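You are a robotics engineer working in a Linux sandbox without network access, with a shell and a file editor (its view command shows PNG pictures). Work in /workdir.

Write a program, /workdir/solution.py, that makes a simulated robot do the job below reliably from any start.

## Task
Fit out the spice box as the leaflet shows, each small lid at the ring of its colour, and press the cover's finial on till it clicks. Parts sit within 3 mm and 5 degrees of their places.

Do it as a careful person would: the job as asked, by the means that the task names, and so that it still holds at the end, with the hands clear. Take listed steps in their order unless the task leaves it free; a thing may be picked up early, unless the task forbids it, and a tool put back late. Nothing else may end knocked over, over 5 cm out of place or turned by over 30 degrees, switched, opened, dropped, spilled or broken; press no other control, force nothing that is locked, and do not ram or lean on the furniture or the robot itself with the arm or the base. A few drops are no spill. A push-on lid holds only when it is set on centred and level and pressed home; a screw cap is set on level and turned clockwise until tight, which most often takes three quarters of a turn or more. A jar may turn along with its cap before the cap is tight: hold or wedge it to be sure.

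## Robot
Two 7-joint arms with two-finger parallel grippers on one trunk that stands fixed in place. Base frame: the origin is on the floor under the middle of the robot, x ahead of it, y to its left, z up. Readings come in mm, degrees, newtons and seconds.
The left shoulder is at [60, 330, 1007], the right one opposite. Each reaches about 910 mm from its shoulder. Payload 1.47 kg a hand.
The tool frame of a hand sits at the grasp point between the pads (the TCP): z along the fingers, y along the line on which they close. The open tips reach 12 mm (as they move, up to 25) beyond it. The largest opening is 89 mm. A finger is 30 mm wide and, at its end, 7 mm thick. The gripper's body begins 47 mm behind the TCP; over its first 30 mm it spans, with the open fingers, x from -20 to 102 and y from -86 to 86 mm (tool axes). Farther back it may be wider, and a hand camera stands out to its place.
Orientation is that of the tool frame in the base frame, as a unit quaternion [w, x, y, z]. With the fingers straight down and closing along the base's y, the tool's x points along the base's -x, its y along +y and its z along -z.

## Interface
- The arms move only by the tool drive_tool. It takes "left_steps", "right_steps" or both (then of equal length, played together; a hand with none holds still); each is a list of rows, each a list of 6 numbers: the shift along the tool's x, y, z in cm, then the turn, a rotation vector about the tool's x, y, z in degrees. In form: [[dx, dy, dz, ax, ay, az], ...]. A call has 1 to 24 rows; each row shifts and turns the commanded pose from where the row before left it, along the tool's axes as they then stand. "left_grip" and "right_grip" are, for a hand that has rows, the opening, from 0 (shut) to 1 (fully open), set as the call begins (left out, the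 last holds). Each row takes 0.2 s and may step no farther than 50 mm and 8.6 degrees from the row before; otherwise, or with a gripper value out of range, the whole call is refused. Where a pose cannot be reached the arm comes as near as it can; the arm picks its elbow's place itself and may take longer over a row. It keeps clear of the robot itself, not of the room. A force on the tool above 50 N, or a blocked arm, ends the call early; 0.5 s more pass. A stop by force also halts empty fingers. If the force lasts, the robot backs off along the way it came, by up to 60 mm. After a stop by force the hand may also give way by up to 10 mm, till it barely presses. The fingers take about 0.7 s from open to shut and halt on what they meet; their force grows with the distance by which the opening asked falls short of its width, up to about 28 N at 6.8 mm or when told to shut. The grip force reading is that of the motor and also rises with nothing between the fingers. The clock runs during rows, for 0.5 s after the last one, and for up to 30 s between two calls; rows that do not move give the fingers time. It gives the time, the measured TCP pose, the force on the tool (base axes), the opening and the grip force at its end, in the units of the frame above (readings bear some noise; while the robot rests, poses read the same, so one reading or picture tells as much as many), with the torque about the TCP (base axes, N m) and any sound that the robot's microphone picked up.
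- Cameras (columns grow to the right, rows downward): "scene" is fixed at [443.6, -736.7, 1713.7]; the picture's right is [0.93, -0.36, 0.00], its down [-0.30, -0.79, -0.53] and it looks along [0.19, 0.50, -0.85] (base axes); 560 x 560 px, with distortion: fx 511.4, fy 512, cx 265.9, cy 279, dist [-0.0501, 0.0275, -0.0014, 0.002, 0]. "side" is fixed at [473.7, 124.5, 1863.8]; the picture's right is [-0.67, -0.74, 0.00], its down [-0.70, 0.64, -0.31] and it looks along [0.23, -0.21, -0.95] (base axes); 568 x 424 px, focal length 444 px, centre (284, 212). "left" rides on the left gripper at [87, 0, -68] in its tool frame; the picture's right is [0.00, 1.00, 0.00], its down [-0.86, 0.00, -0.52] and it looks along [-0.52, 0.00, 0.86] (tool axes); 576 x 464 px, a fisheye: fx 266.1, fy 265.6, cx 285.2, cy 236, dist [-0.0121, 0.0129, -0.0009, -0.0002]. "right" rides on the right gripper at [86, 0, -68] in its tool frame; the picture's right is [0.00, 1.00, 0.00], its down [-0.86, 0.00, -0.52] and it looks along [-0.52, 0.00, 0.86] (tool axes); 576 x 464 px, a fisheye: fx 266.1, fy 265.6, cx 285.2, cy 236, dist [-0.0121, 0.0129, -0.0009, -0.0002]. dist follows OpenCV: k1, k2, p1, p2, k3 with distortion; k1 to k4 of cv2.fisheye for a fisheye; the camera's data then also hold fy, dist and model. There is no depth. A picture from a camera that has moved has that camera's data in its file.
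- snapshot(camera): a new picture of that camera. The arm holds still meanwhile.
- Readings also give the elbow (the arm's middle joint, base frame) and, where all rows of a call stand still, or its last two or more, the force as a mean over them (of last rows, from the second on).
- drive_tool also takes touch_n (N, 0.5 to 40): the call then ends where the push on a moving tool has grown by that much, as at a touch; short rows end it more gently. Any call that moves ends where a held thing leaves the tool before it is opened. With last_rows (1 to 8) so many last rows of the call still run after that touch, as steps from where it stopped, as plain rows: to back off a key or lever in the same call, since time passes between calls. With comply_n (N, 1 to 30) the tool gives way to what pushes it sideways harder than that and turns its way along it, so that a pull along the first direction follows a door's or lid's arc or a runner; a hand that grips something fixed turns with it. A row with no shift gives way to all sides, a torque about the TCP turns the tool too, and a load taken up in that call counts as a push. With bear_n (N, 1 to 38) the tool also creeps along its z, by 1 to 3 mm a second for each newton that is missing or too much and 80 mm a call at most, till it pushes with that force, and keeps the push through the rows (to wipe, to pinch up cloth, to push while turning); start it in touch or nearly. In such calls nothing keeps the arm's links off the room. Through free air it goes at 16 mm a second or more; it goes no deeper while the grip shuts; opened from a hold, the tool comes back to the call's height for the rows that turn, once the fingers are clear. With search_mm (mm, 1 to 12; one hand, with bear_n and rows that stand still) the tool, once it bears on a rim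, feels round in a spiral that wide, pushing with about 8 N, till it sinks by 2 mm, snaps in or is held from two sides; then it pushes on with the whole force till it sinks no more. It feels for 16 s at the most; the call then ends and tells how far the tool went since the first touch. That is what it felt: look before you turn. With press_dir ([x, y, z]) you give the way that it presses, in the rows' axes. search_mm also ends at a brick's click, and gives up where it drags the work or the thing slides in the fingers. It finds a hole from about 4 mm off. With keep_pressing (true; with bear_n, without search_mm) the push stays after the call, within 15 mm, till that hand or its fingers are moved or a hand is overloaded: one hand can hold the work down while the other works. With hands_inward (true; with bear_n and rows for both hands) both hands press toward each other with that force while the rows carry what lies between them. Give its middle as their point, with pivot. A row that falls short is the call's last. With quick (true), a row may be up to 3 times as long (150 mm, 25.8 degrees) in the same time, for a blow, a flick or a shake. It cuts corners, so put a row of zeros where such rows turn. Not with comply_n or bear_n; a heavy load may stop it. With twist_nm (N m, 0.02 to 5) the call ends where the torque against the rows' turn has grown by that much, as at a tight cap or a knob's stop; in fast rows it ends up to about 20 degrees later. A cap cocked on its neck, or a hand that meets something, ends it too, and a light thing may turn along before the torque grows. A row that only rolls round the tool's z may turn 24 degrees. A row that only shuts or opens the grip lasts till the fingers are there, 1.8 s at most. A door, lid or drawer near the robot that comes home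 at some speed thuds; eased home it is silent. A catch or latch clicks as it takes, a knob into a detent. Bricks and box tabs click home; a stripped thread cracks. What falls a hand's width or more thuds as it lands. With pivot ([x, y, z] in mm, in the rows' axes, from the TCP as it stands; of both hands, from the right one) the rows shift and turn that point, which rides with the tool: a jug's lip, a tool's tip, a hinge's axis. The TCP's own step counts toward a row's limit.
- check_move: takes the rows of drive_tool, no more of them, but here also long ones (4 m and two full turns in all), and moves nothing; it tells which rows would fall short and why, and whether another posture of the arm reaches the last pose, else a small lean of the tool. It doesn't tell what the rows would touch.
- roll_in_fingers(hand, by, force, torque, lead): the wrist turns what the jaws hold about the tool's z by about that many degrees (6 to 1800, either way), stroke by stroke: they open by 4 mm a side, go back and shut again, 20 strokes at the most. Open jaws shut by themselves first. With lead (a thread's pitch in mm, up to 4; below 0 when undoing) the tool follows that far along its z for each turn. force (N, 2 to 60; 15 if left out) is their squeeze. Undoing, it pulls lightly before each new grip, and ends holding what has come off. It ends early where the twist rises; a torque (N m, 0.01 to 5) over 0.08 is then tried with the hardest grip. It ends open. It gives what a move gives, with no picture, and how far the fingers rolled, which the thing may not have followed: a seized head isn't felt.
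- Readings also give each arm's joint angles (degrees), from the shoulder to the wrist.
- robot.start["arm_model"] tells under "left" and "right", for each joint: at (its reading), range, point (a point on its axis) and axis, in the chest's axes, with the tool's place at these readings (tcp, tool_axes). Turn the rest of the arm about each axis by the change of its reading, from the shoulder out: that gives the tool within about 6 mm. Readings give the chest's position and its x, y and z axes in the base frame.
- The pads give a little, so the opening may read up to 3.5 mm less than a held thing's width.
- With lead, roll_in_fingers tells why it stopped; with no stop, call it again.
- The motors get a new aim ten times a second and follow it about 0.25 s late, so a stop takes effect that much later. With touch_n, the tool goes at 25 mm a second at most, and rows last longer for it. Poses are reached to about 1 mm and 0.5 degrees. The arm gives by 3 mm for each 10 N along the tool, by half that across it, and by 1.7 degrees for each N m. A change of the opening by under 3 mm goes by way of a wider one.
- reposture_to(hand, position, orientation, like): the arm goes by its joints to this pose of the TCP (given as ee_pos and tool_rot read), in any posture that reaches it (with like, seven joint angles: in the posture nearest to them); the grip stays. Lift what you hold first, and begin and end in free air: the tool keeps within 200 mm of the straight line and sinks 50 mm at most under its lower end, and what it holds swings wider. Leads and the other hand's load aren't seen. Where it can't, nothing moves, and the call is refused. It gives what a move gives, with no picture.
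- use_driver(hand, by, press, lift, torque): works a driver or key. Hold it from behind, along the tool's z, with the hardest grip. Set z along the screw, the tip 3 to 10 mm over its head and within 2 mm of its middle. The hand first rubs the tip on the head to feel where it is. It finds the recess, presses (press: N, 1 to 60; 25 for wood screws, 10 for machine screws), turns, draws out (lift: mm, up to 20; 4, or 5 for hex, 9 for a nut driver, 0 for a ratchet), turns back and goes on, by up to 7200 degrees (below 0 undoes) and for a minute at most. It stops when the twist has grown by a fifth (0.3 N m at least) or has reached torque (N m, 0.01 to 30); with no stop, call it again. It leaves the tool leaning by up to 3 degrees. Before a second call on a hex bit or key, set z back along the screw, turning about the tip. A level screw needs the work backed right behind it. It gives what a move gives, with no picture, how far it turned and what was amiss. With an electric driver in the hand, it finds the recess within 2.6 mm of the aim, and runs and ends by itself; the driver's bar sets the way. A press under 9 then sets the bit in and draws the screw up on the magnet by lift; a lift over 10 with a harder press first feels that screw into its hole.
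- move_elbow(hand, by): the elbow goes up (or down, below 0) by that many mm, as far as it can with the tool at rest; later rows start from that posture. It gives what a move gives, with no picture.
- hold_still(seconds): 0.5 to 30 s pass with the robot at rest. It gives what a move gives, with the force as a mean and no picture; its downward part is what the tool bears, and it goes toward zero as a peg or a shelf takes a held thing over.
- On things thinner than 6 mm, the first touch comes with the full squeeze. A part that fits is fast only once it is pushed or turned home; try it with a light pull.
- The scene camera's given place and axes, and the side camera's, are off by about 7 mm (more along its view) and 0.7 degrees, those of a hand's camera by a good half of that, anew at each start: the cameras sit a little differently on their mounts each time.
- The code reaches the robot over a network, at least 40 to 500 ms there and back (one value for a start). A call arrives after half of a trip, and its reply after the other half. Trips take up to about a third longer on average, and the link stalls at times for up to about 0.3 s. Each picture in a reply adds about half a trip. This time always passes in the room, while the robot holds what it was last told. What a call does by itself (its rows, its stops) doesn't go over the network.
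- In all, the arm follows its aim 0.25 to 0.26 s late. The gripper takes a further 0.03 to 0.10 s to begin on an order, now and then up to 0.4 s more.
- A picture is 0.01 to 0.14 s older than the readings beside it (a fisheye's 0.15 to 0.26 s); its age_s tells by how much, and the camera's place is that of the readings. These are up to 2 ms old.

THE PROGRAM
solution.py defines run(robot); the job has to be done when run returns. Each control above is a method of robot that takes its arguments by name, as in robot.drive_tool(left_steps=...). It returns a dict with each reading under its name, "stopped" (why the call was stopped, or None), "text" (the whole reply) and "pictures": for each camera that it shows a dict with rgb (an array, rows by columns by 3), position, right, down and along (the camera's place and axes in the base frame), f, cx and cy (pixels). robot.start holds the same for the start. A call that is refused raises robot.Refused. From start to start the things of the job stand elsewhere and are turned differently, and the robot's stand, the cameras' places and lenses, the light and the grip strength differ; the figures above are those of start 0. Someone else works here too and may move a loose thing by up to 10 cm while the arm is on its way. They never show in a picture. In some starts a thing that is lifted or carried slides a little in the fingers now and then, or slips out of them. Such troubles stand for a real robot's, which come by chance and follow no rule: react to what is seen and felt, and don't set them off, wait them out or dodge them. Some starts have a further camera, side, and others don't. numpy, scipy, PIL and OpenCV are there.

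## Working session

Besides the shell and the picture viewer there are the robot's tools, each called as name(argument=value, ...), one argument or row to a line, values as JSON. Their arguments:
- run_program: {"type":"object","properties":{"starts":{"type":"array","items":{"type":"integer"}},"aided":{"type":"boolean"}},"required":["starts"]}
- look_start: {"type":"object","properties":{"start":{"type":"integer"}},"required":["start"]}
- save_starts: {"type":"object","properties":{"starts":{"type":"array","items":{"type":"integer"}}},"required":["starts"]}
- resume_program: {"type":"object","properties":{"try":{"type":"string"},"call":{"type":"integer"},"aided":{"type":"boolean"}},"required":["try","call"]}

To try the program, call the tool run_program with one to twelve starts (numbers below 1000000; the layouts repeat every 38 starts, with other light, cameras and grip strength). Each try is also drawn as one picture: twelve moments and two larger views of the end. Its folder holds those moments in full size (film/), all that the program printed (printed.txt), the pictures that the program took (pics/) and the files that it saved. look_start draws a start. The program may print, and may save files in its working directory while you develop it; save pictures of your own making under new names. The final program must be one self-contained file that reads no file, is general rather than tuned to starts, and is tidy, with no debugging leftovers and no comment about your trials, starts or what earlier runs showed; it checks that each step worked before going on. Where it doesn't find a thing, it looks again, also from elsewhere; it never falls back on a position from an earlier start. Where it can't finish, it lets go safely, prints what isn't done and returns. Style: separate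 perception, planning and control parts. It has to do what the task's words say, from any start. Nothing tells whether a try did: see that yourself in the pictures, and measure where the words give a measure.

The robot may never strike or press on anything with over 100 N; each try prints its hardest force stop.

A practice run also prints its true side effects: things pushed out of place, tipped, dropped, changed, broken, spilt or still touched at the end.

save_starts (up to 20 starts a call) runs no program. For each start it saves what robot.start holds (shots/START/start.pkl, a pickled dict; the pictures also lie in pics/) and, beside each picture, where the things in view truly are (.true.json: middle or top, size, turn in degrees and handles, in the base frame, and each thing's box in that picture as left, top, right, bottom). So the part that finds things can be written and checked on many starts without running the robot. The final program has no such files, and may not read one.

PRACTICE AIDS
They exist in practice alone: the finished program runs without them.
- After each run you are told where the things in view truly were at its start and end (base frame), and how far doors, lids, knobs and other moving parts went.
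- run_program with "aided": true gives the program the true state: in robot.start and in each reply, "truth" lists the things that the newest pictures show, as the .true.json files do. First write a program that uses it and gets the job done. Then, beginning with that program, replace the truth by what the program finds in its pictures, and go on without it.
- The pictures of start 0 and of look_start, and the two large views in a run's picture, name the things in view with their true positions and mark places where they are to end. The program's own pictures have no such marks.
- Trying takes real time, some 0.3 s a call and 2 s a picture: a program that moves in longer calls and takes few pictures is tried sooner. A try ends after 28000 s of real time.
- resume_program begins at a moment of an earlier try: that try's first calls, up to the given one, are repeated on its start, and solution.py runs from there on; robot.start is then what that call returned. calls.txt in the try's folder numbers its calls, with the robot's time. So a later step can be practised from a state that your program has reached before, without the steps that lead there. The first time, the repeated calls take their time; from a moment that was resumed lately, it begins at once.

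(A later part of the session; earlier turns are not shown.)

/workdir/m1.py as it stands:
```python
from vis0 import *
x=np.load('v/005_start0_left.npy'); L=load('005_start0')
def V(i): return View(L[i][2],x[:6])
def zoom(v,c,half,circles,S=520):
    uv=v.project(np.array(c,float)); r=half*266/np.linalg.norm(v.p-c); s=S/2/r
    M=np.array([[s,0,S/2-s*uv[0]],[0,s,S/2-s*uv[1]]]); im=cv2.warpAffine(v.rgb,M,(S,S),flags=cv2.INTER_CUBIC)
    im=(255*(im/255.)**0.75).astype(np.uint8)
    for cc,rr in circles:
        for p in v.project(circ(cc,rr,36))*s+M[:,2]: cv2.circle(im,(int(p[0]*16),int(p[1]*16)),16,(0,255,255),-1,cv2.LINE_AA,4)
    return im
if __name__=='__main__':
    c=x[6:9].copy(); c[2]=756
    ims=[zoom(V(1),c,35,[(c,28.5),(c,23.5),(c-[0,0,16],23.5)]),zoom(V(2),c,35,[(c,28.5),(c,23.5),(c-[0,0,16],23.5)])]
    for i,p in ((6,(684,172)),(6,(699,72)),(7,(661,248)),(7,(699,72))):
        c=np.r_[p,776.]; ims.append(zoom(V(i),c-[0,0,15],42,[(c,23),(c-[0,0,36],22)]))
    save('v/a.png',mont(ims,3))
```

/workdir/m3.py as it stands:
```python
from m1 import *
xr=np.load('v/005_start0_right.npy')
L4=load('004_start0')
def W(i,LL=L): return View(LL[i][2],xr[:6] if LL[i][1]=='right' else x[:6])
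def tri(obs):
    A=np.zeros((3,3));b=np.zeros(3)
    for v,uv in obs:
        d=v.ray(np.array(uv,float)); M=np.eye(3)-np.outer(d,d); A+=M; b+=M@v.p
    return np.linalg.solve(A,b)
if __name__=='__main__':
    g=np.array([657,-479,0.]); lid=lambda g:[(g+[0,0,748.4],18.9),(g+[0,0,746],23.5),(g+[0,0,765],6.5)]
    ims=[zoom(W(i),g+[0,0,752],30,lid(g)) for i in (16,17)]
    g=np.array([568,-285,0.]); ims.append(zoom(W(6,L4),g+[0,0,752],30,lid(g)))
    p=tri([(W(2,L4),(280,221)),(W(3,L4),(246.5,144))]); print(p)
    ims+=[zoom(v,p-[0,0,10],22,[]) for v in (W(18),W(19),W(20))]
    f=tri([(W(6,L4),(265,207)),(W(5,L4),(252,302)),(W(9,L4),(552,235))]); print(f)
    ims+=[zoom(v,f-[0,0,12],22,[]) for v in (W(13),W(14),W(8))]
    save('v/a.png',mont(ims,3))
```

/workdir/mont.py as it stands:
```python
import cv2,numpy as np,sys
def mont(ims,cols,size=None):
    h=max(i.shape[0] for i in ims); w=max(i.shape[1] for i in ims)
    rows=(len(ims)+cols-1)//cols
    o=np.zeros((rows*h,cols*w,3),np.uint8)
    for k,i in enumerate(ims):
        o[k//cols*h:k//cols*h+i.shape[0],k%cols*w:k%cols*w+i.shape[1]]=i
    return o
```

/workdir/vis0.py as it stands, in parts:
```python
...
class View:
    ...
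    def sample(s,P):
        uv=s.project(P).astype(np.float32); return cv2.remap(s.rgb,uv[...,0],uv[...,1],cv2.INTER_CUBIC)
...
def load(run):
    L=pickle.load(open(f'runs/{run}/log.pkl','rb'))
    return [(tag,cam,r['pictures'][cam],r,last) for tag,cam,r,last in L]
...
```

View /workdir/v/a.png

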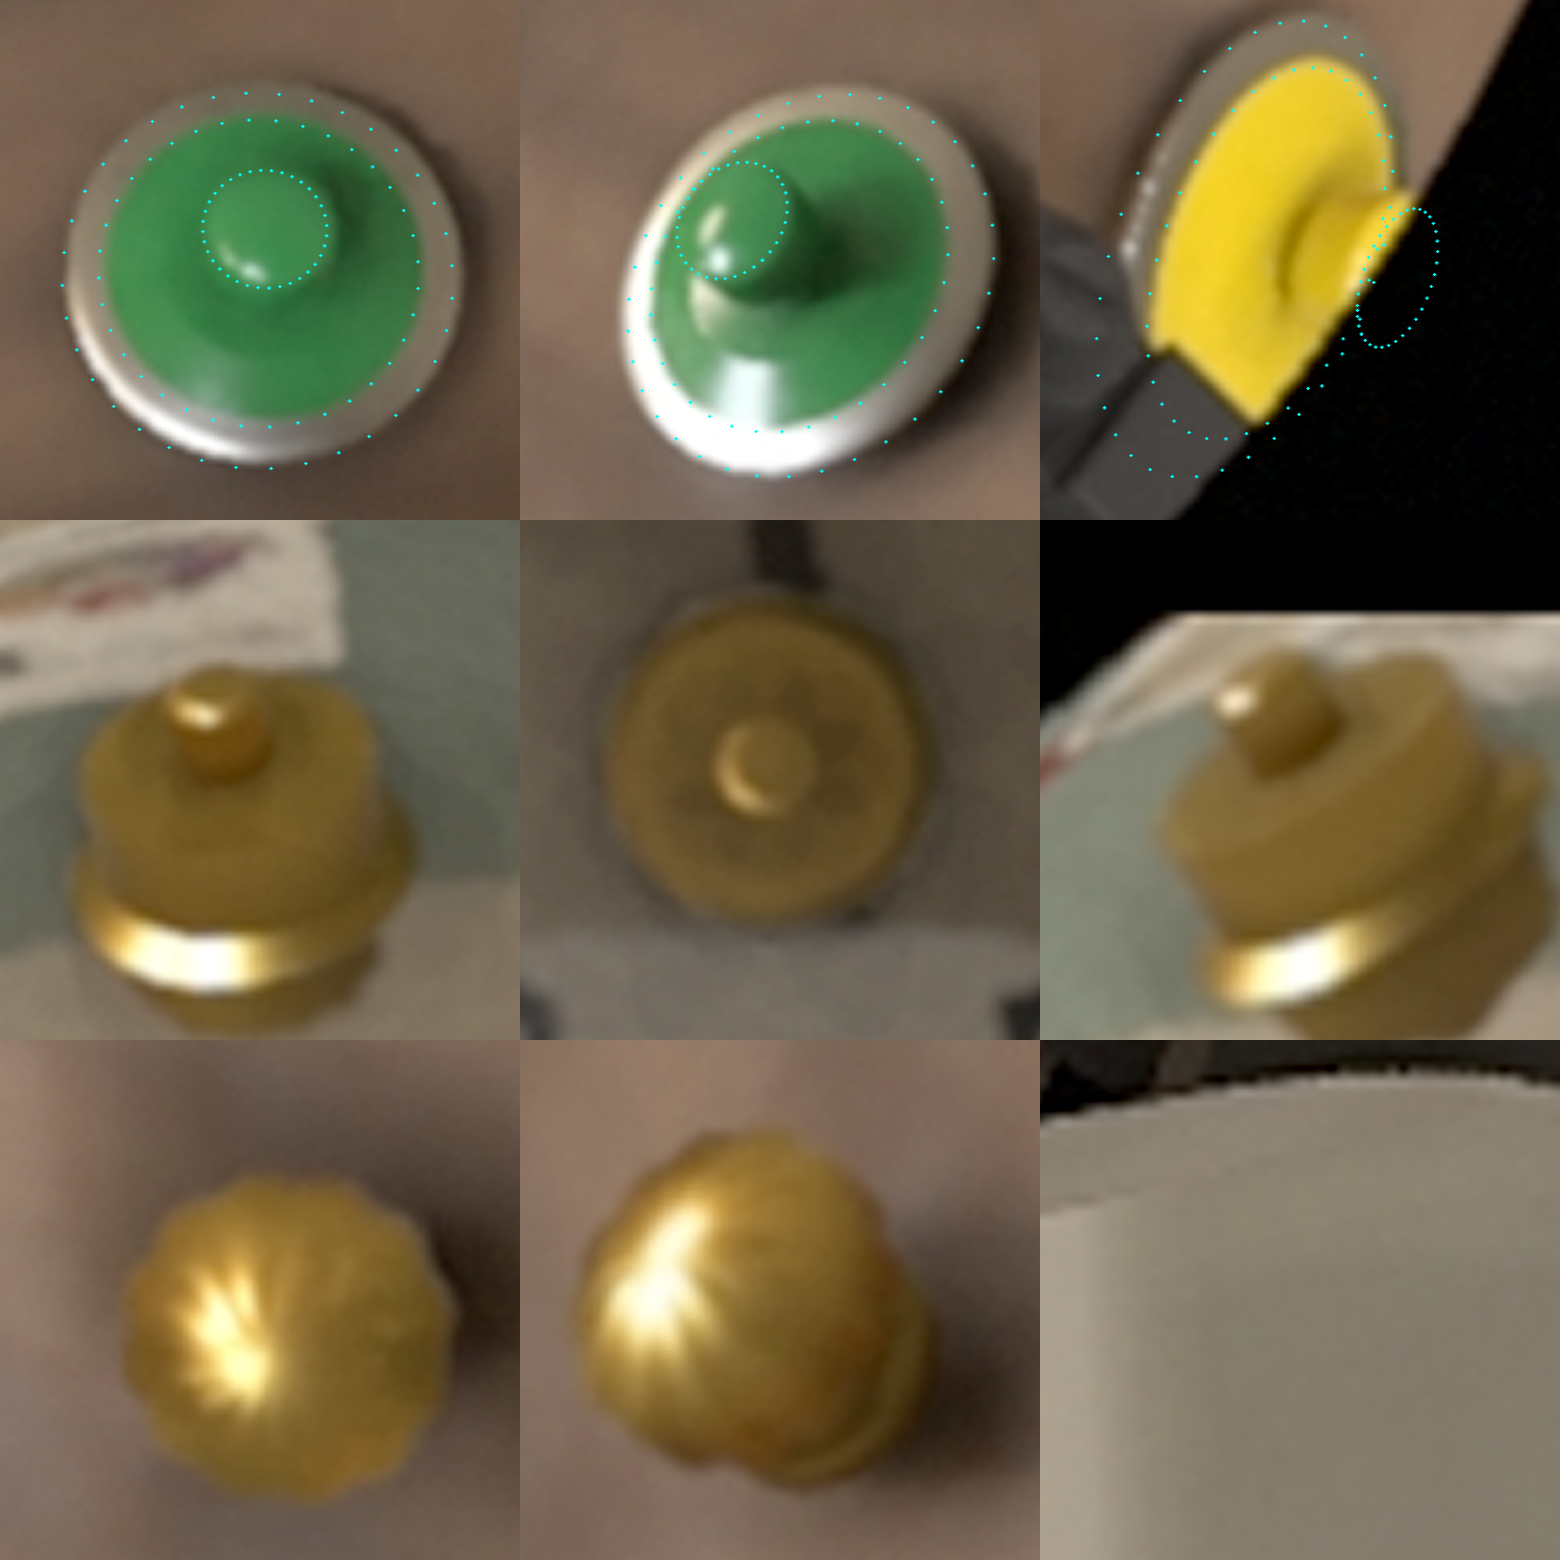

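```bash
cd /workdir; cat > dev/base.py <<'E'
import numpy as np, pickle, time, cv2
from scipy.spatial.transform import Rotation as Rot
np.set_printoptions(suppress=True,precision=1,linewidth=200)
SH={'left':np.array([60,330,1007.]),'right':np.array([60,-330,1007.])}
UP=np.array([0,0,1.])
LOG=open('log.txt','w')
def log(*a): print(*a,file=LOG,flush=True)
def tool(az,tilt):
    a,t=np.radians([az,tilt])
    f=np.array([np.cos(a),np.sin(a),0]); up=np.array([0,0,1.])
    z=np.sin(t)*f-np.cos(t)*up; x=np.cos(t)*f+np.sin(t)*up
    return np.c_[x,np.cross(z,x),z]
def q2R(q): return Rot.from_quat([q[1],q[2],q[3],q[0]]).as_matrix()
def R2q(R):
    q=Rot.from_matrix(R).as_quat(); return [float(q[3]),float(q[0]),float(q[1]),float(q[2])]
def tip(o): return np.interp(o,[0,22,49,70,89],[24.3,25.3,22.8,18.5,12.3])
def tcp_for(corner,R,o): return np.array(corner,float)-R@np.array([-15,0,tip(o)])
class Bot:
    def __init__(s,robot):
        s.r=robot; s.last=robot.start; s.log=[]; s.cmd={h:s.pose(h) for h in SH}
    def pose(s,h): return np.array(s.last[h+'_ee_pos'],float),q2R(s.last[h+'_tool_rot'])
    def rows(s,p0,R0,way,mm=40,deg=8):
        rows=[]
        for p1,R1 in way:
            rv=Rot.from_matrix(R0.T@R1).as_rotvec()
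            n=max(1,int(np.ceil(max(np.linalg.norm(p1-p0)/mm,np.degrees(np.linalg.norm(rv))/deg))))
            d=(p1-p0)/n; dR=Rot.from_rotvec(rv/n).as_matrix()
            for i in range(n):
                rows.append([float(v) for v in np.r_[R0.T@d/10,np.degrees(rv/n)]]); R0=R0@dR
            p0=p1;R0=R1
        return rows
    def drive(s,h,rows,grip=None,**kw):
        a={h+'_steps':rows}
        if grip is not None: a[h+'_grip']=float(grip)/89
        s.last=s.r.drive_tool(**a,**kw); return s.last
    def rep(s,h,p,R,like=None):
        kw={} if like is None else {'like':like}
        s.last=s.r.reposture_to(hand=h,position=[float(v) for v in p],orientation=R2q(R),**kw); s.cmd[h]=(np.array(p,float),R); s.rep_(h,'rep')
    def rep_(s,h,tag):
        r=s.last; p,R=s.cmd[h]; p1,R1=s.pose(h)
        log(f"{r['clock']:.1f} {tag} {h[0]} {p} e{p1-p} {np.degrees(Rot.from_matrix(R1@R.T).as_rotvec())} F{r[h+'_force']} M{r[h+'_moment']} o{r[h+'_opening']}/{r[h+'_grip_force']} q{np.array(r[h+'_joint angles']).round().astype(int)} {(r['stopped'] or '')[:90]}", {k:v for k,v in r.items() if 'sound' in k or 'hear' in k} or '')
    def go(s,h,p,R=None,grip=None,mm=40,deg=8,still=0,tag='go',**kw):
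        p0,R0=s.cmd[h]; R=R0 if R is None else R; p=np.array(p,float)
        rows=s.rows(p0,R0,[(p,R)],mm,deg)+[[0]*6]*still
        for i in range(0,len(rows),24):
            r=s.drive(h,rows[i:i+24],grip,**kw)
            if r['stopped']: break
        if r['stopped']:
            d=(p-p0)/(np.linalg.norm(p-p0)+1e-9); p=p0+d*((s.pose(h)[0]-p0)@d)
        s.cmd[h]=(p,R); s.rep_(h,tag)
        return r
    def by(s,h,d,**kw): return s.go(h,s.cmd[h][0]+np.array(d,float),**kw)
    def grip(s,h,g):
        r=s.drive(h,[[0]*6],g); s.rep_(h,'grip'); return r
    def snap(s,c,tag):
        r=s.r.snapshot(camera=c)
        s.log.append((tag,c,r,s.last)); return r
    def save(s): pickle.dump(s.log,open('log.pkl','wb'))
def azim(h,p): return np.degrees(np.arctan2(p[1]-SH[h][1],p[0]-SH[h][0]))
E
cat > dev/e3.py <<'E'
def run(robot):
    b=Bot(robot)
    b.rep('left',[560,300,1000],tool(0,35),[0,-10,0,135,0,10,0])
    b.rep('right',[560,-330,980],tool(0,35),[0,-10,0,135,0,10,0])
    h='right'
    def show(tag,xy,z,wide,width,tilt,dist,zs):
        R=tool(azim(h,xy),tilt); g=tcp_for([*xy,z],R,width)
        b.go(h,g+[0,0,120],R,grip=wide)
        b.go(h,g+[0,0,30],still=2); b.snap(h,tag+'_pre')
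        b.go(h,g,mm=8,still=1,touch_n=5)
        b.grip(h,0); b.snap(h,tag+'_grip')
        b.go(h,g+[0,0,120],mm=20,still=3); b.snap(h,tag+'_held')
        R2=tool(0,tilt); P=np.array([600,-150,1000.]); b.go(h,tcp_for(P,R2,width),R2)
        RL=tool(-90,90)
        for dz in zs:
            b.go('left',P+[0,dist+80,dz]-RL@[87,0,-68],RL)
            b.go('left',P+[0,dist,dz]-RL@[87,0,-68],RL,still=2); b.snap('left',tag+'_side')
        b.by('left',[0,120,0])
        b.go(h,g+[0,0,120],R); b.go(h,g+[0,0,8],mm=25); b.go(h,g-[0,0,3],mm=2,touch_n=4)
        b.grip(h,wide); b.go(h,g+[0,0,150])
    b.snap('side','a')
    show('lid',(657,-479),753,35,13,40,110,(-5,-40))
    show('cup',(588,17),764,70,46,40,120,(-25,-65))
    show('finial',(570.3,-94.5),748,55,27,30,110,(0,-45))
    show('cover',(811.5,-431.5),792,55,24,35,200,(-20,-100))
    b.save()
E
cat dev/base.py dev/e3.py > solution.py
```

```text
(no output)
```

run_program(
  starts=[0],
  aided=true,
)

```text
start 0: the program ran to its end; ended at 114 s after 87 calls; force stops 1, the hardest at 50 N; side effects: sb cup0 is still touched; picture: runs/006_start0/film.png
truly, at the start (base frame, mm): spice box middle [770.0, -150.0, 755.0], turned -90.0 degrees; wooden liner middle [873.0, 129.0, 748.0], turned -64.0 degrees; spice cup middle [584.0, 243.0, 758.0], turned -67.0 degrees; white cup lid middle [655.0, -383.0, 753.0], turned -85.0 degrees; spice cup middle [570.0, 164.0, 758.0], turned -79.0 degrees; red cup lid middle [578.0, -459.0, 753.0], turned -105.0 degrees; spice cup middle [569.0, 88.0, 758.0], turned -95.0 degrees; orange cup lid middle [660.0, -570.0, 753.0], turned -93.0 degrees; spice cup middle [588.0, 17.0, 758.0], turned -87.0 degrees; yellow cup lid middle [568.0,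 -285.0, 753.0], turned -93.0 degrees; spice cup middle [661.0, 248.0, 758.0], turned -91.0 degrees; green cup lid middle [657.0, -479.0, 753.0], turned -80.0 degrees; spice cup middle [684.0, 172.0, 758.0], turned -112.0 degrees; blue cup lid middle [578.0, -566.0, 753.0], turned -62.0 degrees; spice cup middle [699.0, 72.0, 758.0], turned -74.0 degrees; purple cup lid middle [568.0, -373.0, 753.0], turned -93.0 degrees
truly, at the end (base frame, mm): spice box middle [770.0, -150.0, 755.0], turned -90.0 degrees; wooden liner middle [873.0, 129.0, 748.0], turned -64.0 degrees; spice cup middle [602.0, 300.0, 760.0], turned -69.0 degrees; white cup lid middle [655.0, -383.0, 753.0], turned -85.0 degrees; spice cup middle [558.0, 165.0, 758.0], turned -77.0 degrees; red cup lid middle [578.0, -459.0, 753.0], turned -105.0 degrees; spice cup middle [539.0, 80.0, 758.0], turned -106.0 degrees; orange cup lid middle [660.0, -570.0, 753.0], turned -93.0 degrees; spice cup middle [587.0, -13.0, 758.0], turned -93.0 degrees; yellow cup lid middle [568.0, -285.0, 753.0], turned -93.0 degrees; spice cup middle [661.0, 248.0, 758.0], turned -91.0 degrees; green cup lid middle [640.0, -474.0, 753.0], turned -74.0 degrees; spice cup middle [684.0, 172.0, 758.0], turned -112.0 degrees; blue cup lid middle [578.0, -566.0, 753.0], turned -62.0 degrees; spice cup middle [699.0, 72.0, 758.0], turned -74.0 degrees; purple cup lid middle [568.0, -373.0, 753.0], turned -93.0 degrees
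```

```bash
cd /workdir; grep -v " l \[" runs/006_start0/log.txt | cut -c1-190; python3 -c "
from vis0 import *
L=load('006_start0')
save('v/a.png',mont([l[2]['rgb'] for l in L if 'side' in l[0]],3))
save('v/b.png',mont([l[2]['rgb'][130:430,130:430] for l in L if l[1]=='right'],6))
"
```

```text
7.5 rep r [ 560. -330.  980.] e[0.3 0.1 0.3] [ 0.  -0.2 -0.1] F[-0.8, 0.0, -0.4] M[-0.03, 0.0, 0.02] o88.9/0.0 q[  5 -13  -5 144  -4  14   3]  
9.2 go r [ 652.6 -477.9  901.7] e[ 0.9 -0.4 -0.2] [ 0.1  0.  -0.1] F[-0.7, 0.8, -0.1] M[-0.02, 0.01, 0.0] o34.5/0.1 q[ -9  16  -3 128  17  -4 -14]  
10.8 go r [ 652.6 -477.9  811.7] e[-0.7 -1.6 -1.6] [-0. -0. -0.] F[-0.3, 0.2, -0.3] M[0.02, 0.0, 0.01] o34.5/0.0 q[-19  30   8 127  15 -17 -15]  
12.8 go r [ 652.6 -477.9  781.7] e[-0.  -1.1 -0.1] [-0. -0. -0.] F[0.0, 0.6, -0.6] M[0.0, 0.01, -0.03] o34.5/0.1 q[-20  35   9 126  14 -21 -15]  
13.8 grip r [ 652.6 -477.9  781.7] e[ 0.7 -1.1 -0.1] [ 0.   0.  -0.2] F[-0.3, 0.0, 0.0] M[0.04, 0.0, 0.02] o14.5/27.6 q[-19  35   9 126  14 -21 -15]  
16.3 go r [ 652.6 -477.9  901.7] e[-0.3 -1.2 -0. ] [-0. -0. -0.] F[-0.3, 0.1, -0.2] M[0.02, -0.01, 0.0] o14.5/27.9 q[ -9  16  -3 128  17  -4 -14]  
18.9 go r [ 595.5 -150.  1028.7] e[-0.3 -1.1 -0.4] [-0.1  0.1  0.1] F[-0.1, -0.3, 0.2] M[0.01, -0.05, 0.01] o14.5/28.0 q[ 60  -6 -39 126 -41  25  52]  
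30.6 go r [ 652.6 -477.9  901.7] e[ 2.4  1.7 -0.1] [-0.  -0.   0.3] F[0.7, 0.5, -0.3] M[-0.01, 0.03, -0.02] o14.5/27.6 q[ -9  16  -2 127  18  -4 -16]  
32.2 go r [ 652.6 -477.9  789.7] e[ 0.2 -1.   2.7] [-0.1 -0.3  0.1] F[1.0, 0.3, 2.6] M[0.0, -0.02, 0.01] o0.0/19.3 q[-20  33  10 127  15 -20 -16]  
33.4 go r [ 652.6 -477.9  790.7] e[ 1.  -1.6  0. ] [-0.1 -0.2  0.1] F[0.1, -0.8, -0.4] M[0.01, -0.08, 0.02] o0.0/20.1 q[-20  33  10 126  15 -20 -16] stopped in row 3 (right hand): the held t
34.5 grip r [ 652.6 -477.9  790.7] e[ 1.2 -1.4  0.9] [-0.1 -0.3  0.1] F[0.4, -0.1, -0.5] M[0.04, 0.02, 0.01] o34.8/0.0 q[-20  33  10 126  15 -20 -16]  
35.9 go r [ 652.6 -477.9  931.7] e[-2.6 -2.6  1.1] [-0.1 -0.4  0.1] F[0.6, -0.2, 1.0] M[0.01, -0.01, 0.02] o34.8/0.1 q[ -5  12  -7 128  16   0 -14]  
39.1 go r [585.2  15.2 911.3] e[ 1.9 -0.7  0.3] [-0.2 -0.6 -0.1] F[-0.4, 0.9, 0.6] M[0.02, -0.01, 0.0] o70.1/0.1 q[ 36  18  -2 124   2  -2  -2]  
40.4 go r [585.2  15.2 861.9] e[ 2.5  9.6 -0. ] [ 3.2 -1.2  0.9] F[-0.2, 1.2, -0.7] M[-0.01, -0.01, -0.03] o70.5/0.1 q[ 27  26   7 124   0 -13  -1] stopped in row 5 (left hand): the force on
41.3 go r [585.2  15.2 862.3] e[3.8 7.4 0. ] [ 3.1 -1.2  0.8] F[-0.8, -1.6, 1.4] M[0.06, -0.04, 0.0] o70.0/0.6 q[ 27  26   7 124   0 -12  -1] stopped in row 1 (right hand): the force on the 
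42.6 grip r [585.2  15.2 862.3] e[ 2.7  8.4 -0.5] [ 3.1 -1.2  0.8] F[0.4, 0.9, -0.1] M[0.02, 0.02, 0.0] o0.0/20.6 q[ 27  26   7 124   0 -13  -1]  
44.5 go r [585.2  15.2 911.3] e[3.  5.8 0.3] [ 3.1 -1.2  0.8] F[0.4, 0.1, 0.3] M[0.02, 0.03, 0.02] o0.0/20.5 q[ 24  19   9 124   0  -6  -1]  
47.2 go r [ 596.7 -150.  1027.3] e[ 1.  -0.2 -9.8] [ 2.9 -1.5  1.1] F[0.1, 0.1, -0.7] M[-0.01, 0.04, 0.01] o0.0/20.0 q[ 66  -5 -47 129 -43  19  54]  
56.5 go r [585.2  15.2 911.3] e[ 1.7  6.9 -0.6] [ 3.2 -1.3  0.6] F[0.7, 0.1, -0.5] M[0.01, 0.01, 0.0] o0.0/20.3 q[ 27  19   8 125   7  -6  -7]  
58.1 go r [585.2  15.2 799.3] e[ 9.4 12.2 10. ] [ 3.9 -1.4  0.6] F[2.9, 0.3, 13.0] M[0.18, 0.62, 0.01] o0.0/20.4 q[ 25  35  10 122   6 -20  -8]  
59.4 go r [585.2  15.2 809.4] e[10. 13.  0.] [ 4.4 -1.   0.6] F[0.7, -0.8, 1.8] M[0.05, 0.11, 0.02] o0.0/20.3 q[ 24  35  11 121   5 -19  -7] stopped in row 4 (right hand): the force on the t
60.8 grip r [585.2  15.2 809.4] e[18.8  5.8  2.4] [ 4.4 -1.3 -0.2] F[12.5, -4.3, 1.9] M[0.1, 0.33, 0.0] o68.4/0.0 q[ 23  35  11 121   5 -19  -7]  
62.9 go r [585.2  15.2 941.3] e[ 6.1  4.7 -0.4] [ 4.1 -1.3  0.6] F[0.5, -0.2, 0.6] M[0.01, -0.01, -0.02] o69.9/0.1 q[ 22  16  12 124   6  -2  -6]  
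64.1 go r [570.8 -94.3 897. ] e[ 7.6  8.9 -8.8] [ 4.2 -1.5  0.8] F[-0.4, 0.4, -0.2] M[0.0, -0.06, -0.06] o55.1/0.1 q[ 13  12  13 132   9   3  -8]  
65.6 go r [570.8 -94.3 807. ] e[ 9.4 15.9 -7.6] [ 4.1 -1.4  0.8] F[-0.8, -0.2, -0.9] M[-0.02, 0.01, 0.01] o55.1/0.2 q[ 16  26  10 131   7 -10  -8]  
66.9 go r [570.8 -94.3 796.5] e[11.  15.9 -0. ] [ 4.3 -1.6  0.8] F[0.4, -0.3, 0.8] M[0.01, -0.05, 0.02] o55.1/0.0 q[ 16  26  11 131   7 -10  -8] stopped in row 2 (right hand): the force on t
68.1 grip r [570.8 -94.3 796.5] e[10.6 15.8 -0.3] [ 4.3 -1.6  0.8] F[0.3, 0.2, 0.1] M[-0.02, 0.0, 0.0] o0.0/22.4 q[ 16  26  11 131   7 -10  -8]  
70.5 go r [570.8 -94.3 897. ] e[ 8.9  8.4 -0.6] [ 4.3 -1.6  0.8] F[-0.3, -0.7, 0.2] M[-0.03, 0.01, 0.02] o0.0/23.0 q[ 11  11  14 132   8   4  -8]  
72.0 go r [ 600.6 -150.  1029. ] e[ 7.4 -2.7 -5.2] [ 4.2 -1.1  0.7] F[-0.9, 0.1, -0.1] M[0.01, 0.03, 0.01] o0.0/22.8 q[ 17  -1   2 120 -12  30  28]  
80.1 go r [570.8 -94.3 897. ] e[ 8.4  8.2 -0.6] [ 4.1 -1.4  0.5] F[-0.2, 0.6, 0.6] M[0.05, -0.04, 0.01] o0.0/22.7 q[ 13  11  13 132   8   5  -8]  
81.7 go r [570.8 -94.3 785. ] e[11.6 16.8  1.9] [ 4.2 -1.5  0.7] F[-0.1, 0.4, 0.3] M[0.02, -0.02, -0.03] o0.0/22.7 q[ 16  28  10 130   6 -11  -7]  
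83.5 go r [570.8 -94.3 774. ] e[12.5 17.5 -0. ] [ 4.2 -1.5  0.7] F[0.6, 1.1, 1.6] M[-0.03, -0.03, 0.0] o0.0/22.6 q[ 16  30  10 130   6 -13  -7]  
84.6 grip r [570.8 -94.3 774. ] e[12.  16.7 -0.3] [ 4.1 -1.5  0.5] F[0.0, -0.8, 0.0] M[0.01, 0.02, 0.0] o54.2/0.0 q[ 17  30  10 130   6 -13  -7]  
86.2 go r [570.8 -94.3 927. ] e[ 8.   5.  -1.7] [ 4.1 -1.5  0.5] F[0.9, -0.3, -0.1] M[0.02, 0.02, 0.0] o54.2/0.1 q[ 11   7  14 131   8   9  -8]  
89.1 go r [ 809.4 -431.2  941.2] e[ 10.7   5.6 -21.6] [ 4.4 -1.3  0.6] F[0.5, -0.3, -0.4] M[0.01, -0.02, -0.03] o54.2/0.1 q[-7 40 -1 82 11 22 -8]  
90.6 go r [ 809.4 -431.2  851.2] e[ 13.9  14.5 -20.8] [ 4.3 -1.4  0.5] F[0.3, 0.1, 0.4] M[0.01, -0.02, 0.0] o54.2/0.1 q[-7 49  1 83 12 12 -9]  
92.2 go r [ 809.4 -431.2  819.3] e[14.2 13.8 -0. ] [ 4.4 -1.3  0.4] F[-0.1, -0.6, 0.0] M[0.03, 0.01, 0.02] o54.8/0.5 q[-7 51  1 82 12 12 -9] stopped in row 3 (right hand): the force on the t
93.5 grip r [ 809.4 -431.2  819.3] e[15.2 15.4  3.7] [ 4.1 -1.6  0.4] F[1.5, -0.9, 2.6] M[0.0, -0.03, 0.0] o0.2/22.1 q[-7 50  1 82 12 11 -9]  
94.6 go r [ 809.4 -431.2  834.6] e[14.4 14.6  0. ] [ 4.1 -1.7  0.4] F[-0.1, -0.1, 2.0] M[-0.01, 0.06, 0.03] o0.2/23.0 q[-7 49  1 83 12 12 -8] stopped in row 3 (right hand): the held thing le
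97.7 go r [ 597.9 -150.  1029.2] e[ 7.2 -3.3 10.3] [ 4.4 -1.6  0.5] F[0.3, -0.3, 0.8] M[0.03, 0.01, 0.04] o0.2/22.5 q[ 32  -4 -13 124 -20  25  36]  
107.5 go r [ 809.4 -431.2  941.2] e[13.7  7.3 -4.6] [ 4.3 -1.6  0.5] F[-0.5, 0.2, 0.6] M[0.03, -0.02, 0.01] o0.2/22.9 q[ -1  40  -8  80  19  25 -12]  
109.2 go r [ 809.4 -431.2  829.2] e[16.2 15.5 -2.6] [ 4.3 -1.8  0.5] F[0.3, -0.5, -1.0] M[-0.01, 0.01, 0.0] o0.2/22.5 q[ -3  50  -3  81  21  13 -15]  
111.0 go r [ 809.4 -431.2  818.2] e[16.2 15.9  0.3] [ 4.3 -2.   0.5] F[1.4, 0.3, 3.2] M[-0.01, -0.05, -0.01] o0.2/22.5 q[ -3  51  -3  81  22  12 -16]  
112.1 grip r [ 809.4 -431.2  818.2] e[16.6 15.7  0.5] [ 4.3 -1.8  0.6] F[-0.2, -0.7, 3.4] M[-0.12, -0.03, 0.08] o55.4/0.4 q[ -3  51  -3  81  21  12 -15]  
114.2 go r [ 809.4 -431.2  971.2] e[13.1  4.4 -7. ] [ 4.4 -1.5  0.6] F[-0.6, -0.5, 0.7] M[0.0, 0.02, 0.04] o55.4/0.2 q[ -2  38  -8  78  18  28 -11]  
```

View /workdir/v/a.png

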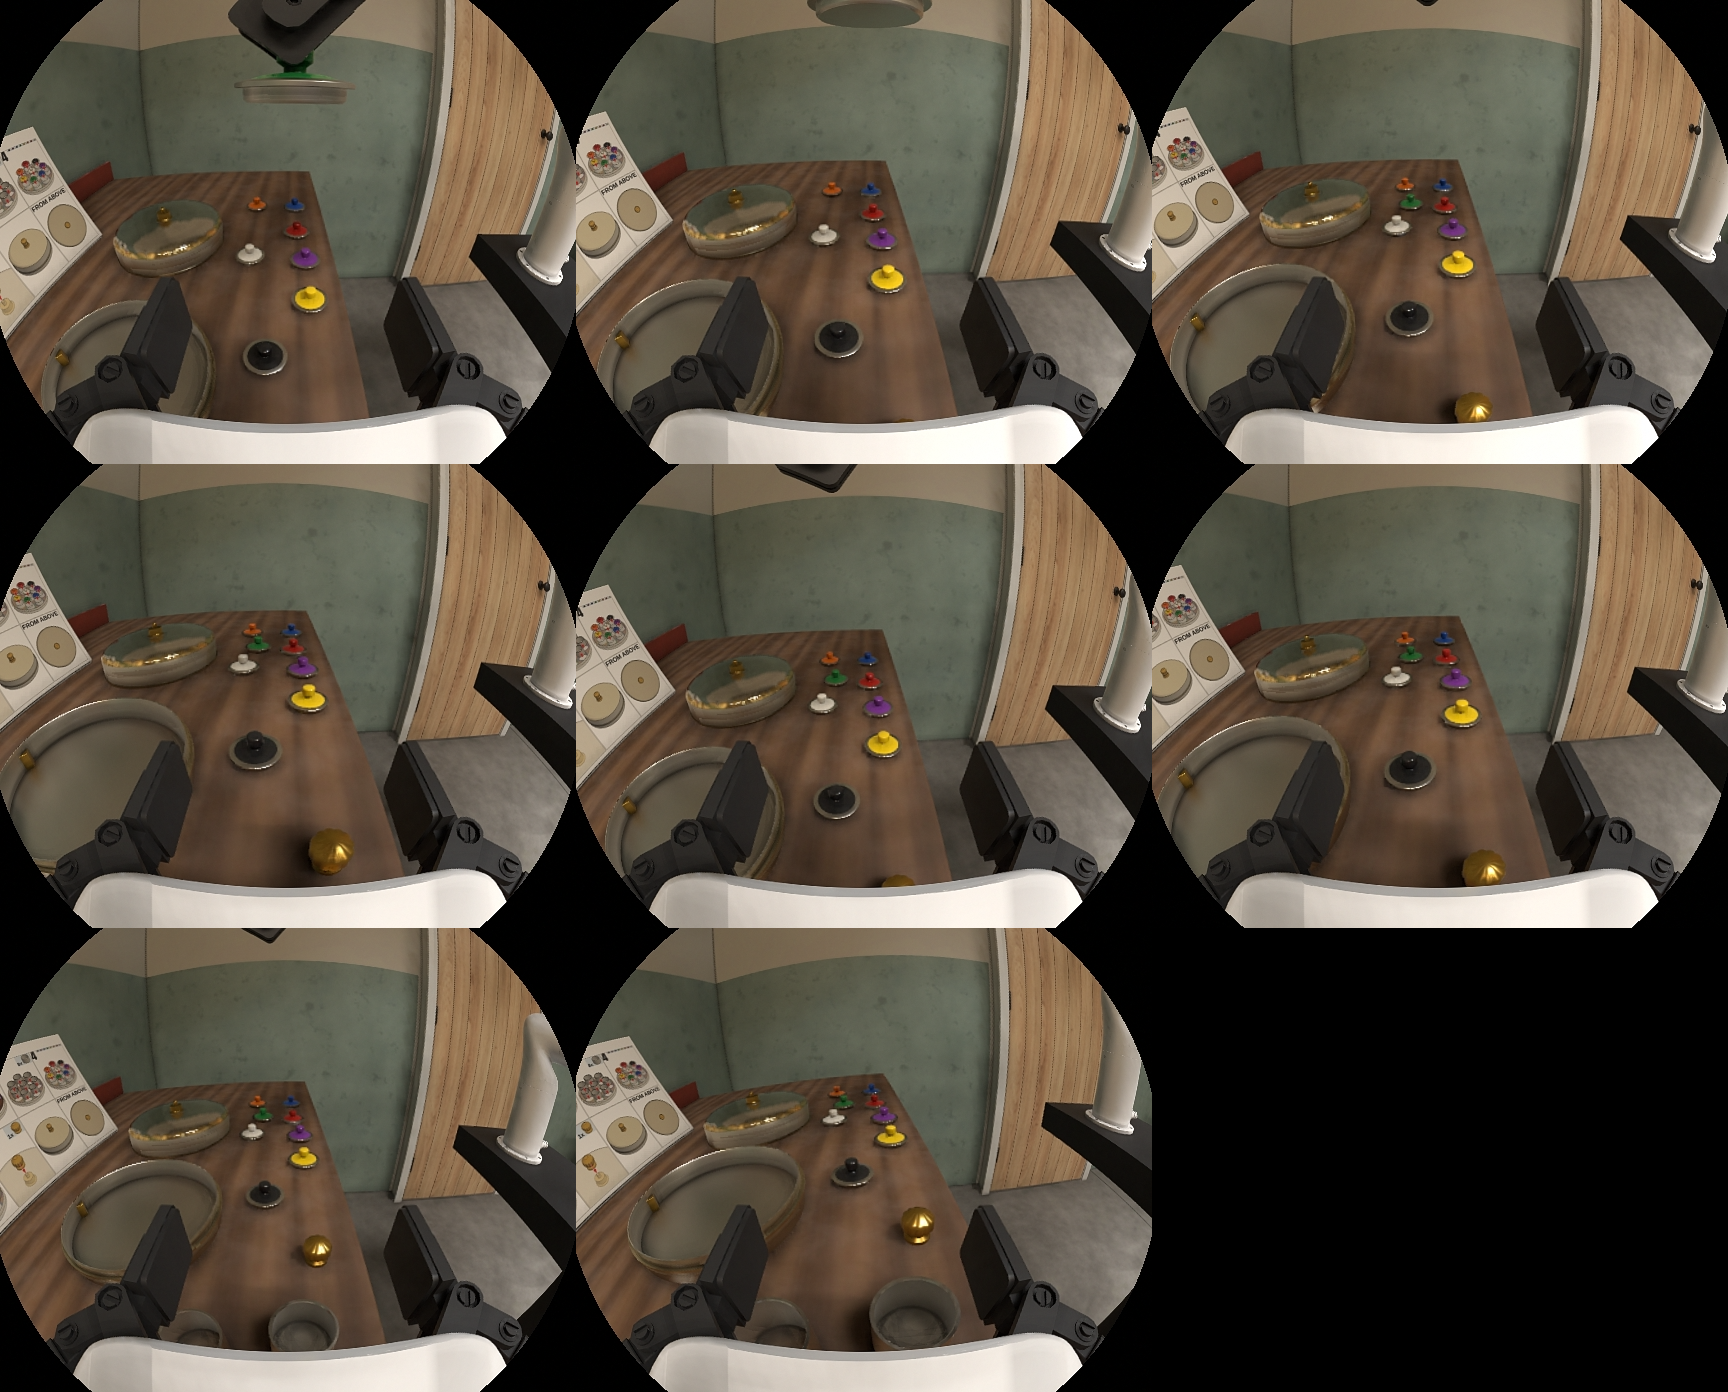

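View /workdir/v/b.png

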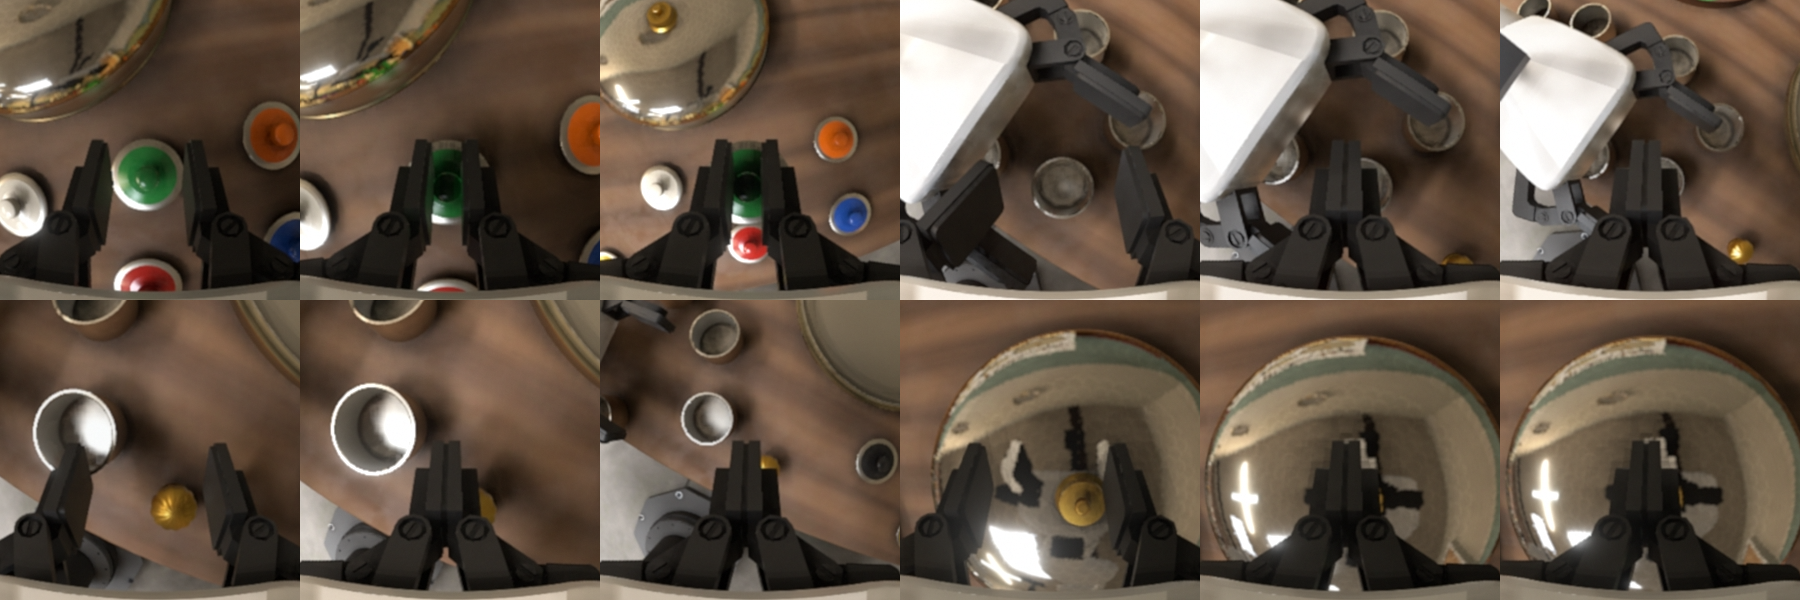

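```bash
cd /workdir; cat > m4.py <<'E'
from m3 import *
def side(v,P,hw,z0,z1,res=0.08):
    d=v.p-P; d[2]=0; d/=np.linalg.norm(d); e=np.array([-d[1],d[0],0])
    u=np.arange(-hw,hw,res); z=np.arange(z1,z0,-res)
    im=v.sample(P+u[None,:,None]*e+z[:,None,None]*np.array([0,0,1.])); im=(255*(im/255.)**0.6).astype(np.uint8)
    for a in range(-int(hw//5*5),int(hw)+1,5):
        for b in range(int(np.ceil(z0/5)*5),int(z1)+1,5):
            cv2.circle(im,(int((a+hw)/res),int((z1-b)/res)),3 if a==0 or b==0 else 1,(0,255,255),-1)
    return im
if __name__=='__main__':
    L6=load('006_start0'); S=[l for l in L6 if 'side' in l[0]]
    P=np.array([599.7,-151.1,999.6])
    ims=[side(View(S[0][2],x[:6]),P,32,-20,35),side(View(S[1][2],x[:6]),P,32,-25,30)]
    ims.append(side(View(S[7][2],x[:6]),np.array([570.3,-94.5,740]),32,-10,45))
    ims.append(side(View(S[7][2],x[:6]),np.array([811.5,-431.5,740]),128,-40,180,0.32))
    save('v/a.png',mont(ims,2))
E
python3 m4.py; ls runs/006_start0/film; sed -n 14,22p runs/006_start0/calls.txt
```

```text
00_0s.png
01_13s.png
02_25s.png
03_31s.png
04_41s.png
05_53s.png
06_64s.png
07_76s.png
08_89s.png
09_95s.png
10_107s.png
11_114s.png
14 23.6 s drive_tool
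15 23.7 s snapshot
16 24.9 s drive_tool
17 26.2 s drive_tool
18 26.3 s snapshot
19 28.3 s drive_tool
20 30.6 s drive_tool
21 32.2 s drive_tool
22 33.4 s drive_tool
```

View /workdir/v/a.png

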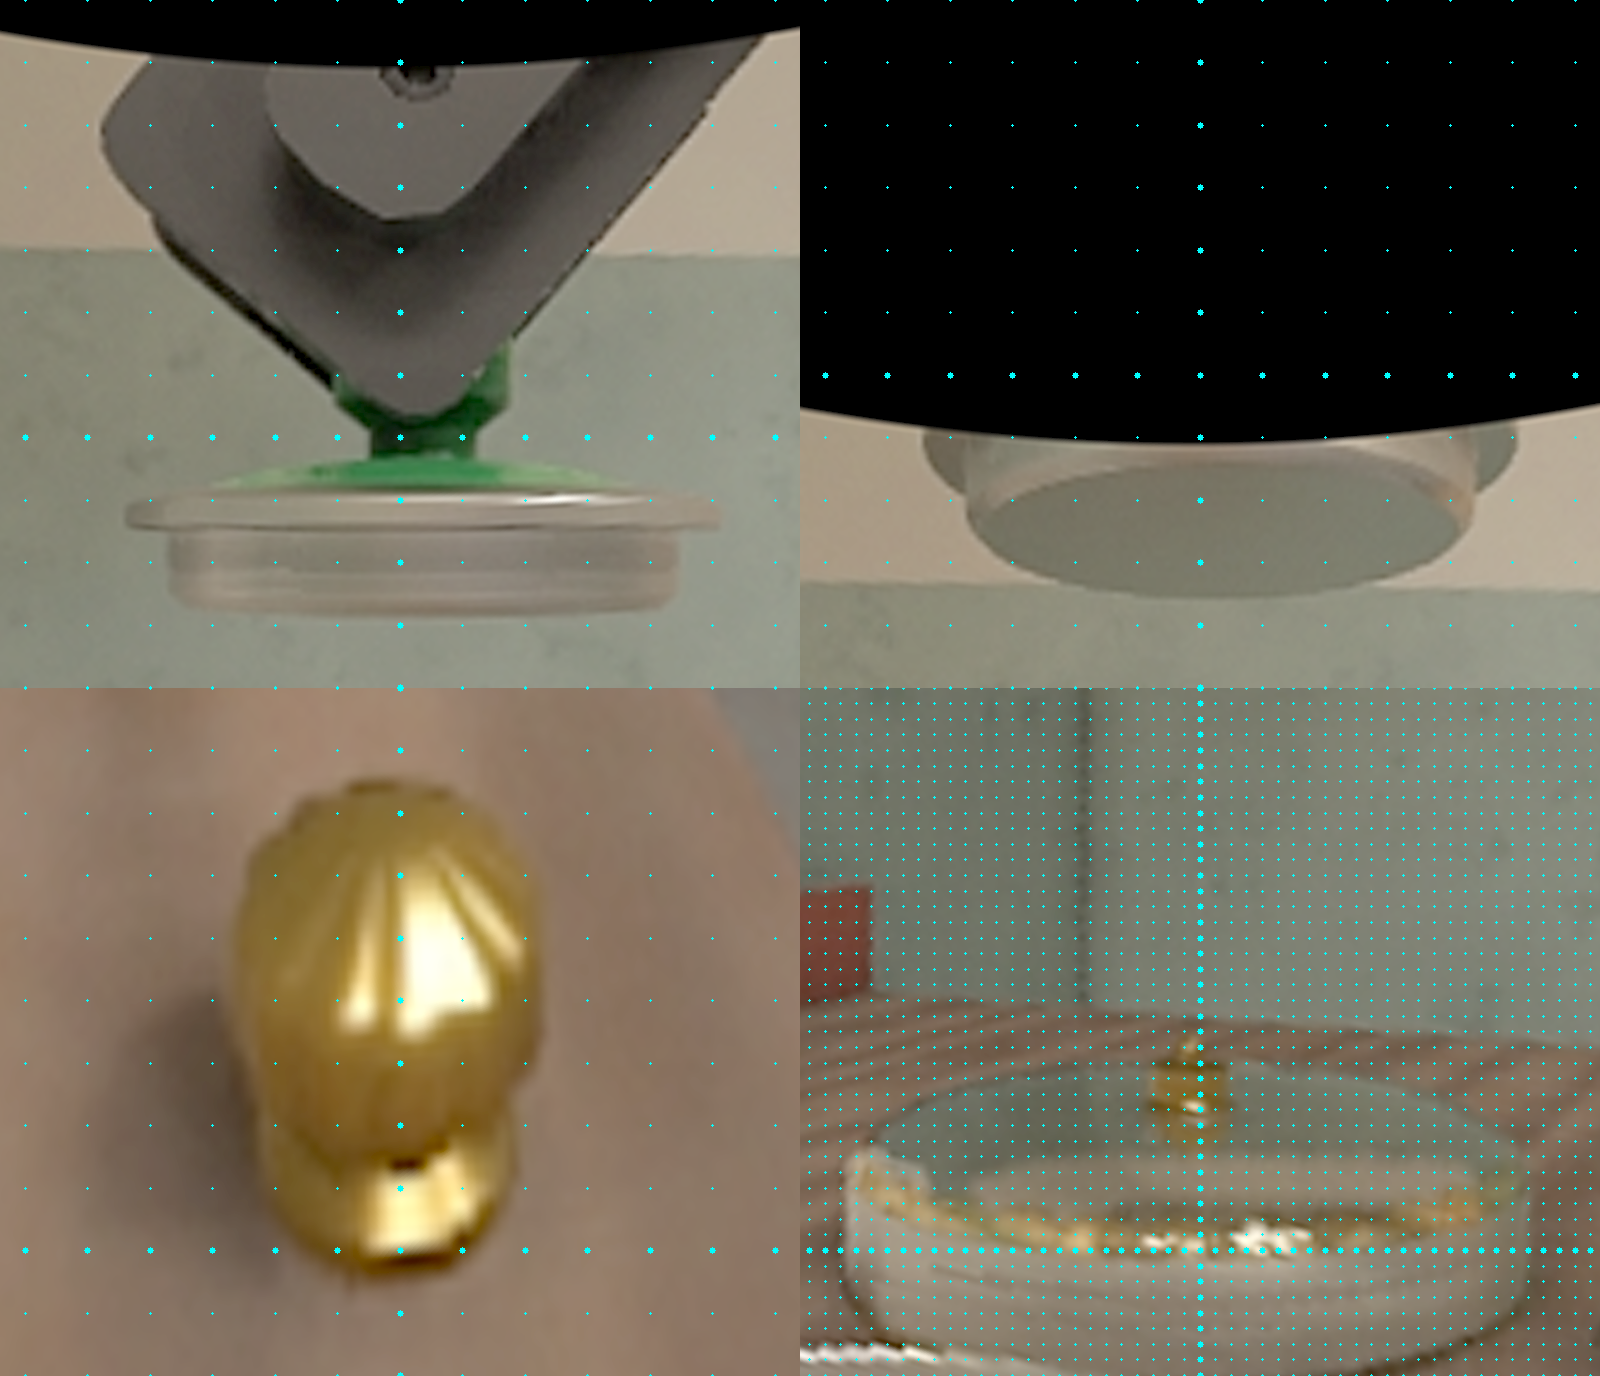

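```bash
cd /workdir; cat > m5.py <<'E'
from m4 import *
def polar(v,c,r0,r1,a0=0,a1=360,res=0.1,n=720):
    a=np.radians(np.linspace(a0,a1,n)); s=np.arange(r1,r0,-res); d=np.c_[np.cos(a),np.sin(a),0*a]
    im=v.sample(np.array(c)+s[:,None,None]*d[None]); im=(255*(im/255.)**0.7).astype(np.uint8)
    for r in range(int(r0)+1,int(r1)):
        if r%2==0:
            for k in range(0,n,60): cv2.circle(im,(k,int((r1-r)/res)),2 if r%10==0 else 1,(0,255,255),-1)
    return im
if __name__=='__main__':
    L6=load('006_start0'); S=[l for l in L6 if 'side' in l[0]]
    ims=[polar(W(9),(770,-150,770),88,112,-180,180),polar(W(4,L4),(770,-150,770),88,112,-180,180),polar(W(19),(811.5,-431.5,773),96,120,-180,180),polar(W(2,L4),(811.5,-431.5,773),96,120,-180,180)]
    a=mont(ims,2)
    c=np.array([864,-150,760.])
    b=mont([zoom(v,c,18,[],360) for v in (W(9),W(10),W(11),View(S[3][2],x[:6]))],4)
    cb=lambda r,z:((770,-150,z),r)
    d=mont([zoom(W(13),np.array([680,-110,755.]),45,[cb(100,770),cb(104.5,758),cb(101,740)],480),zoom(View(S[7][2],x[:6]),np.array([770,-50,755.]),45,[cb(100,770),cb(104.5,758),cb(101,740)],480),
      zoom(W(16),np.array([705,-440,760.]),55,[((811.5,-431.5,740),108),((811.5,-431.5,773),108)],480)],3)
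    save('v/a.png',np.vstack([a,b,d]))
E
python3 m5.py
```

```text
(no output)
```

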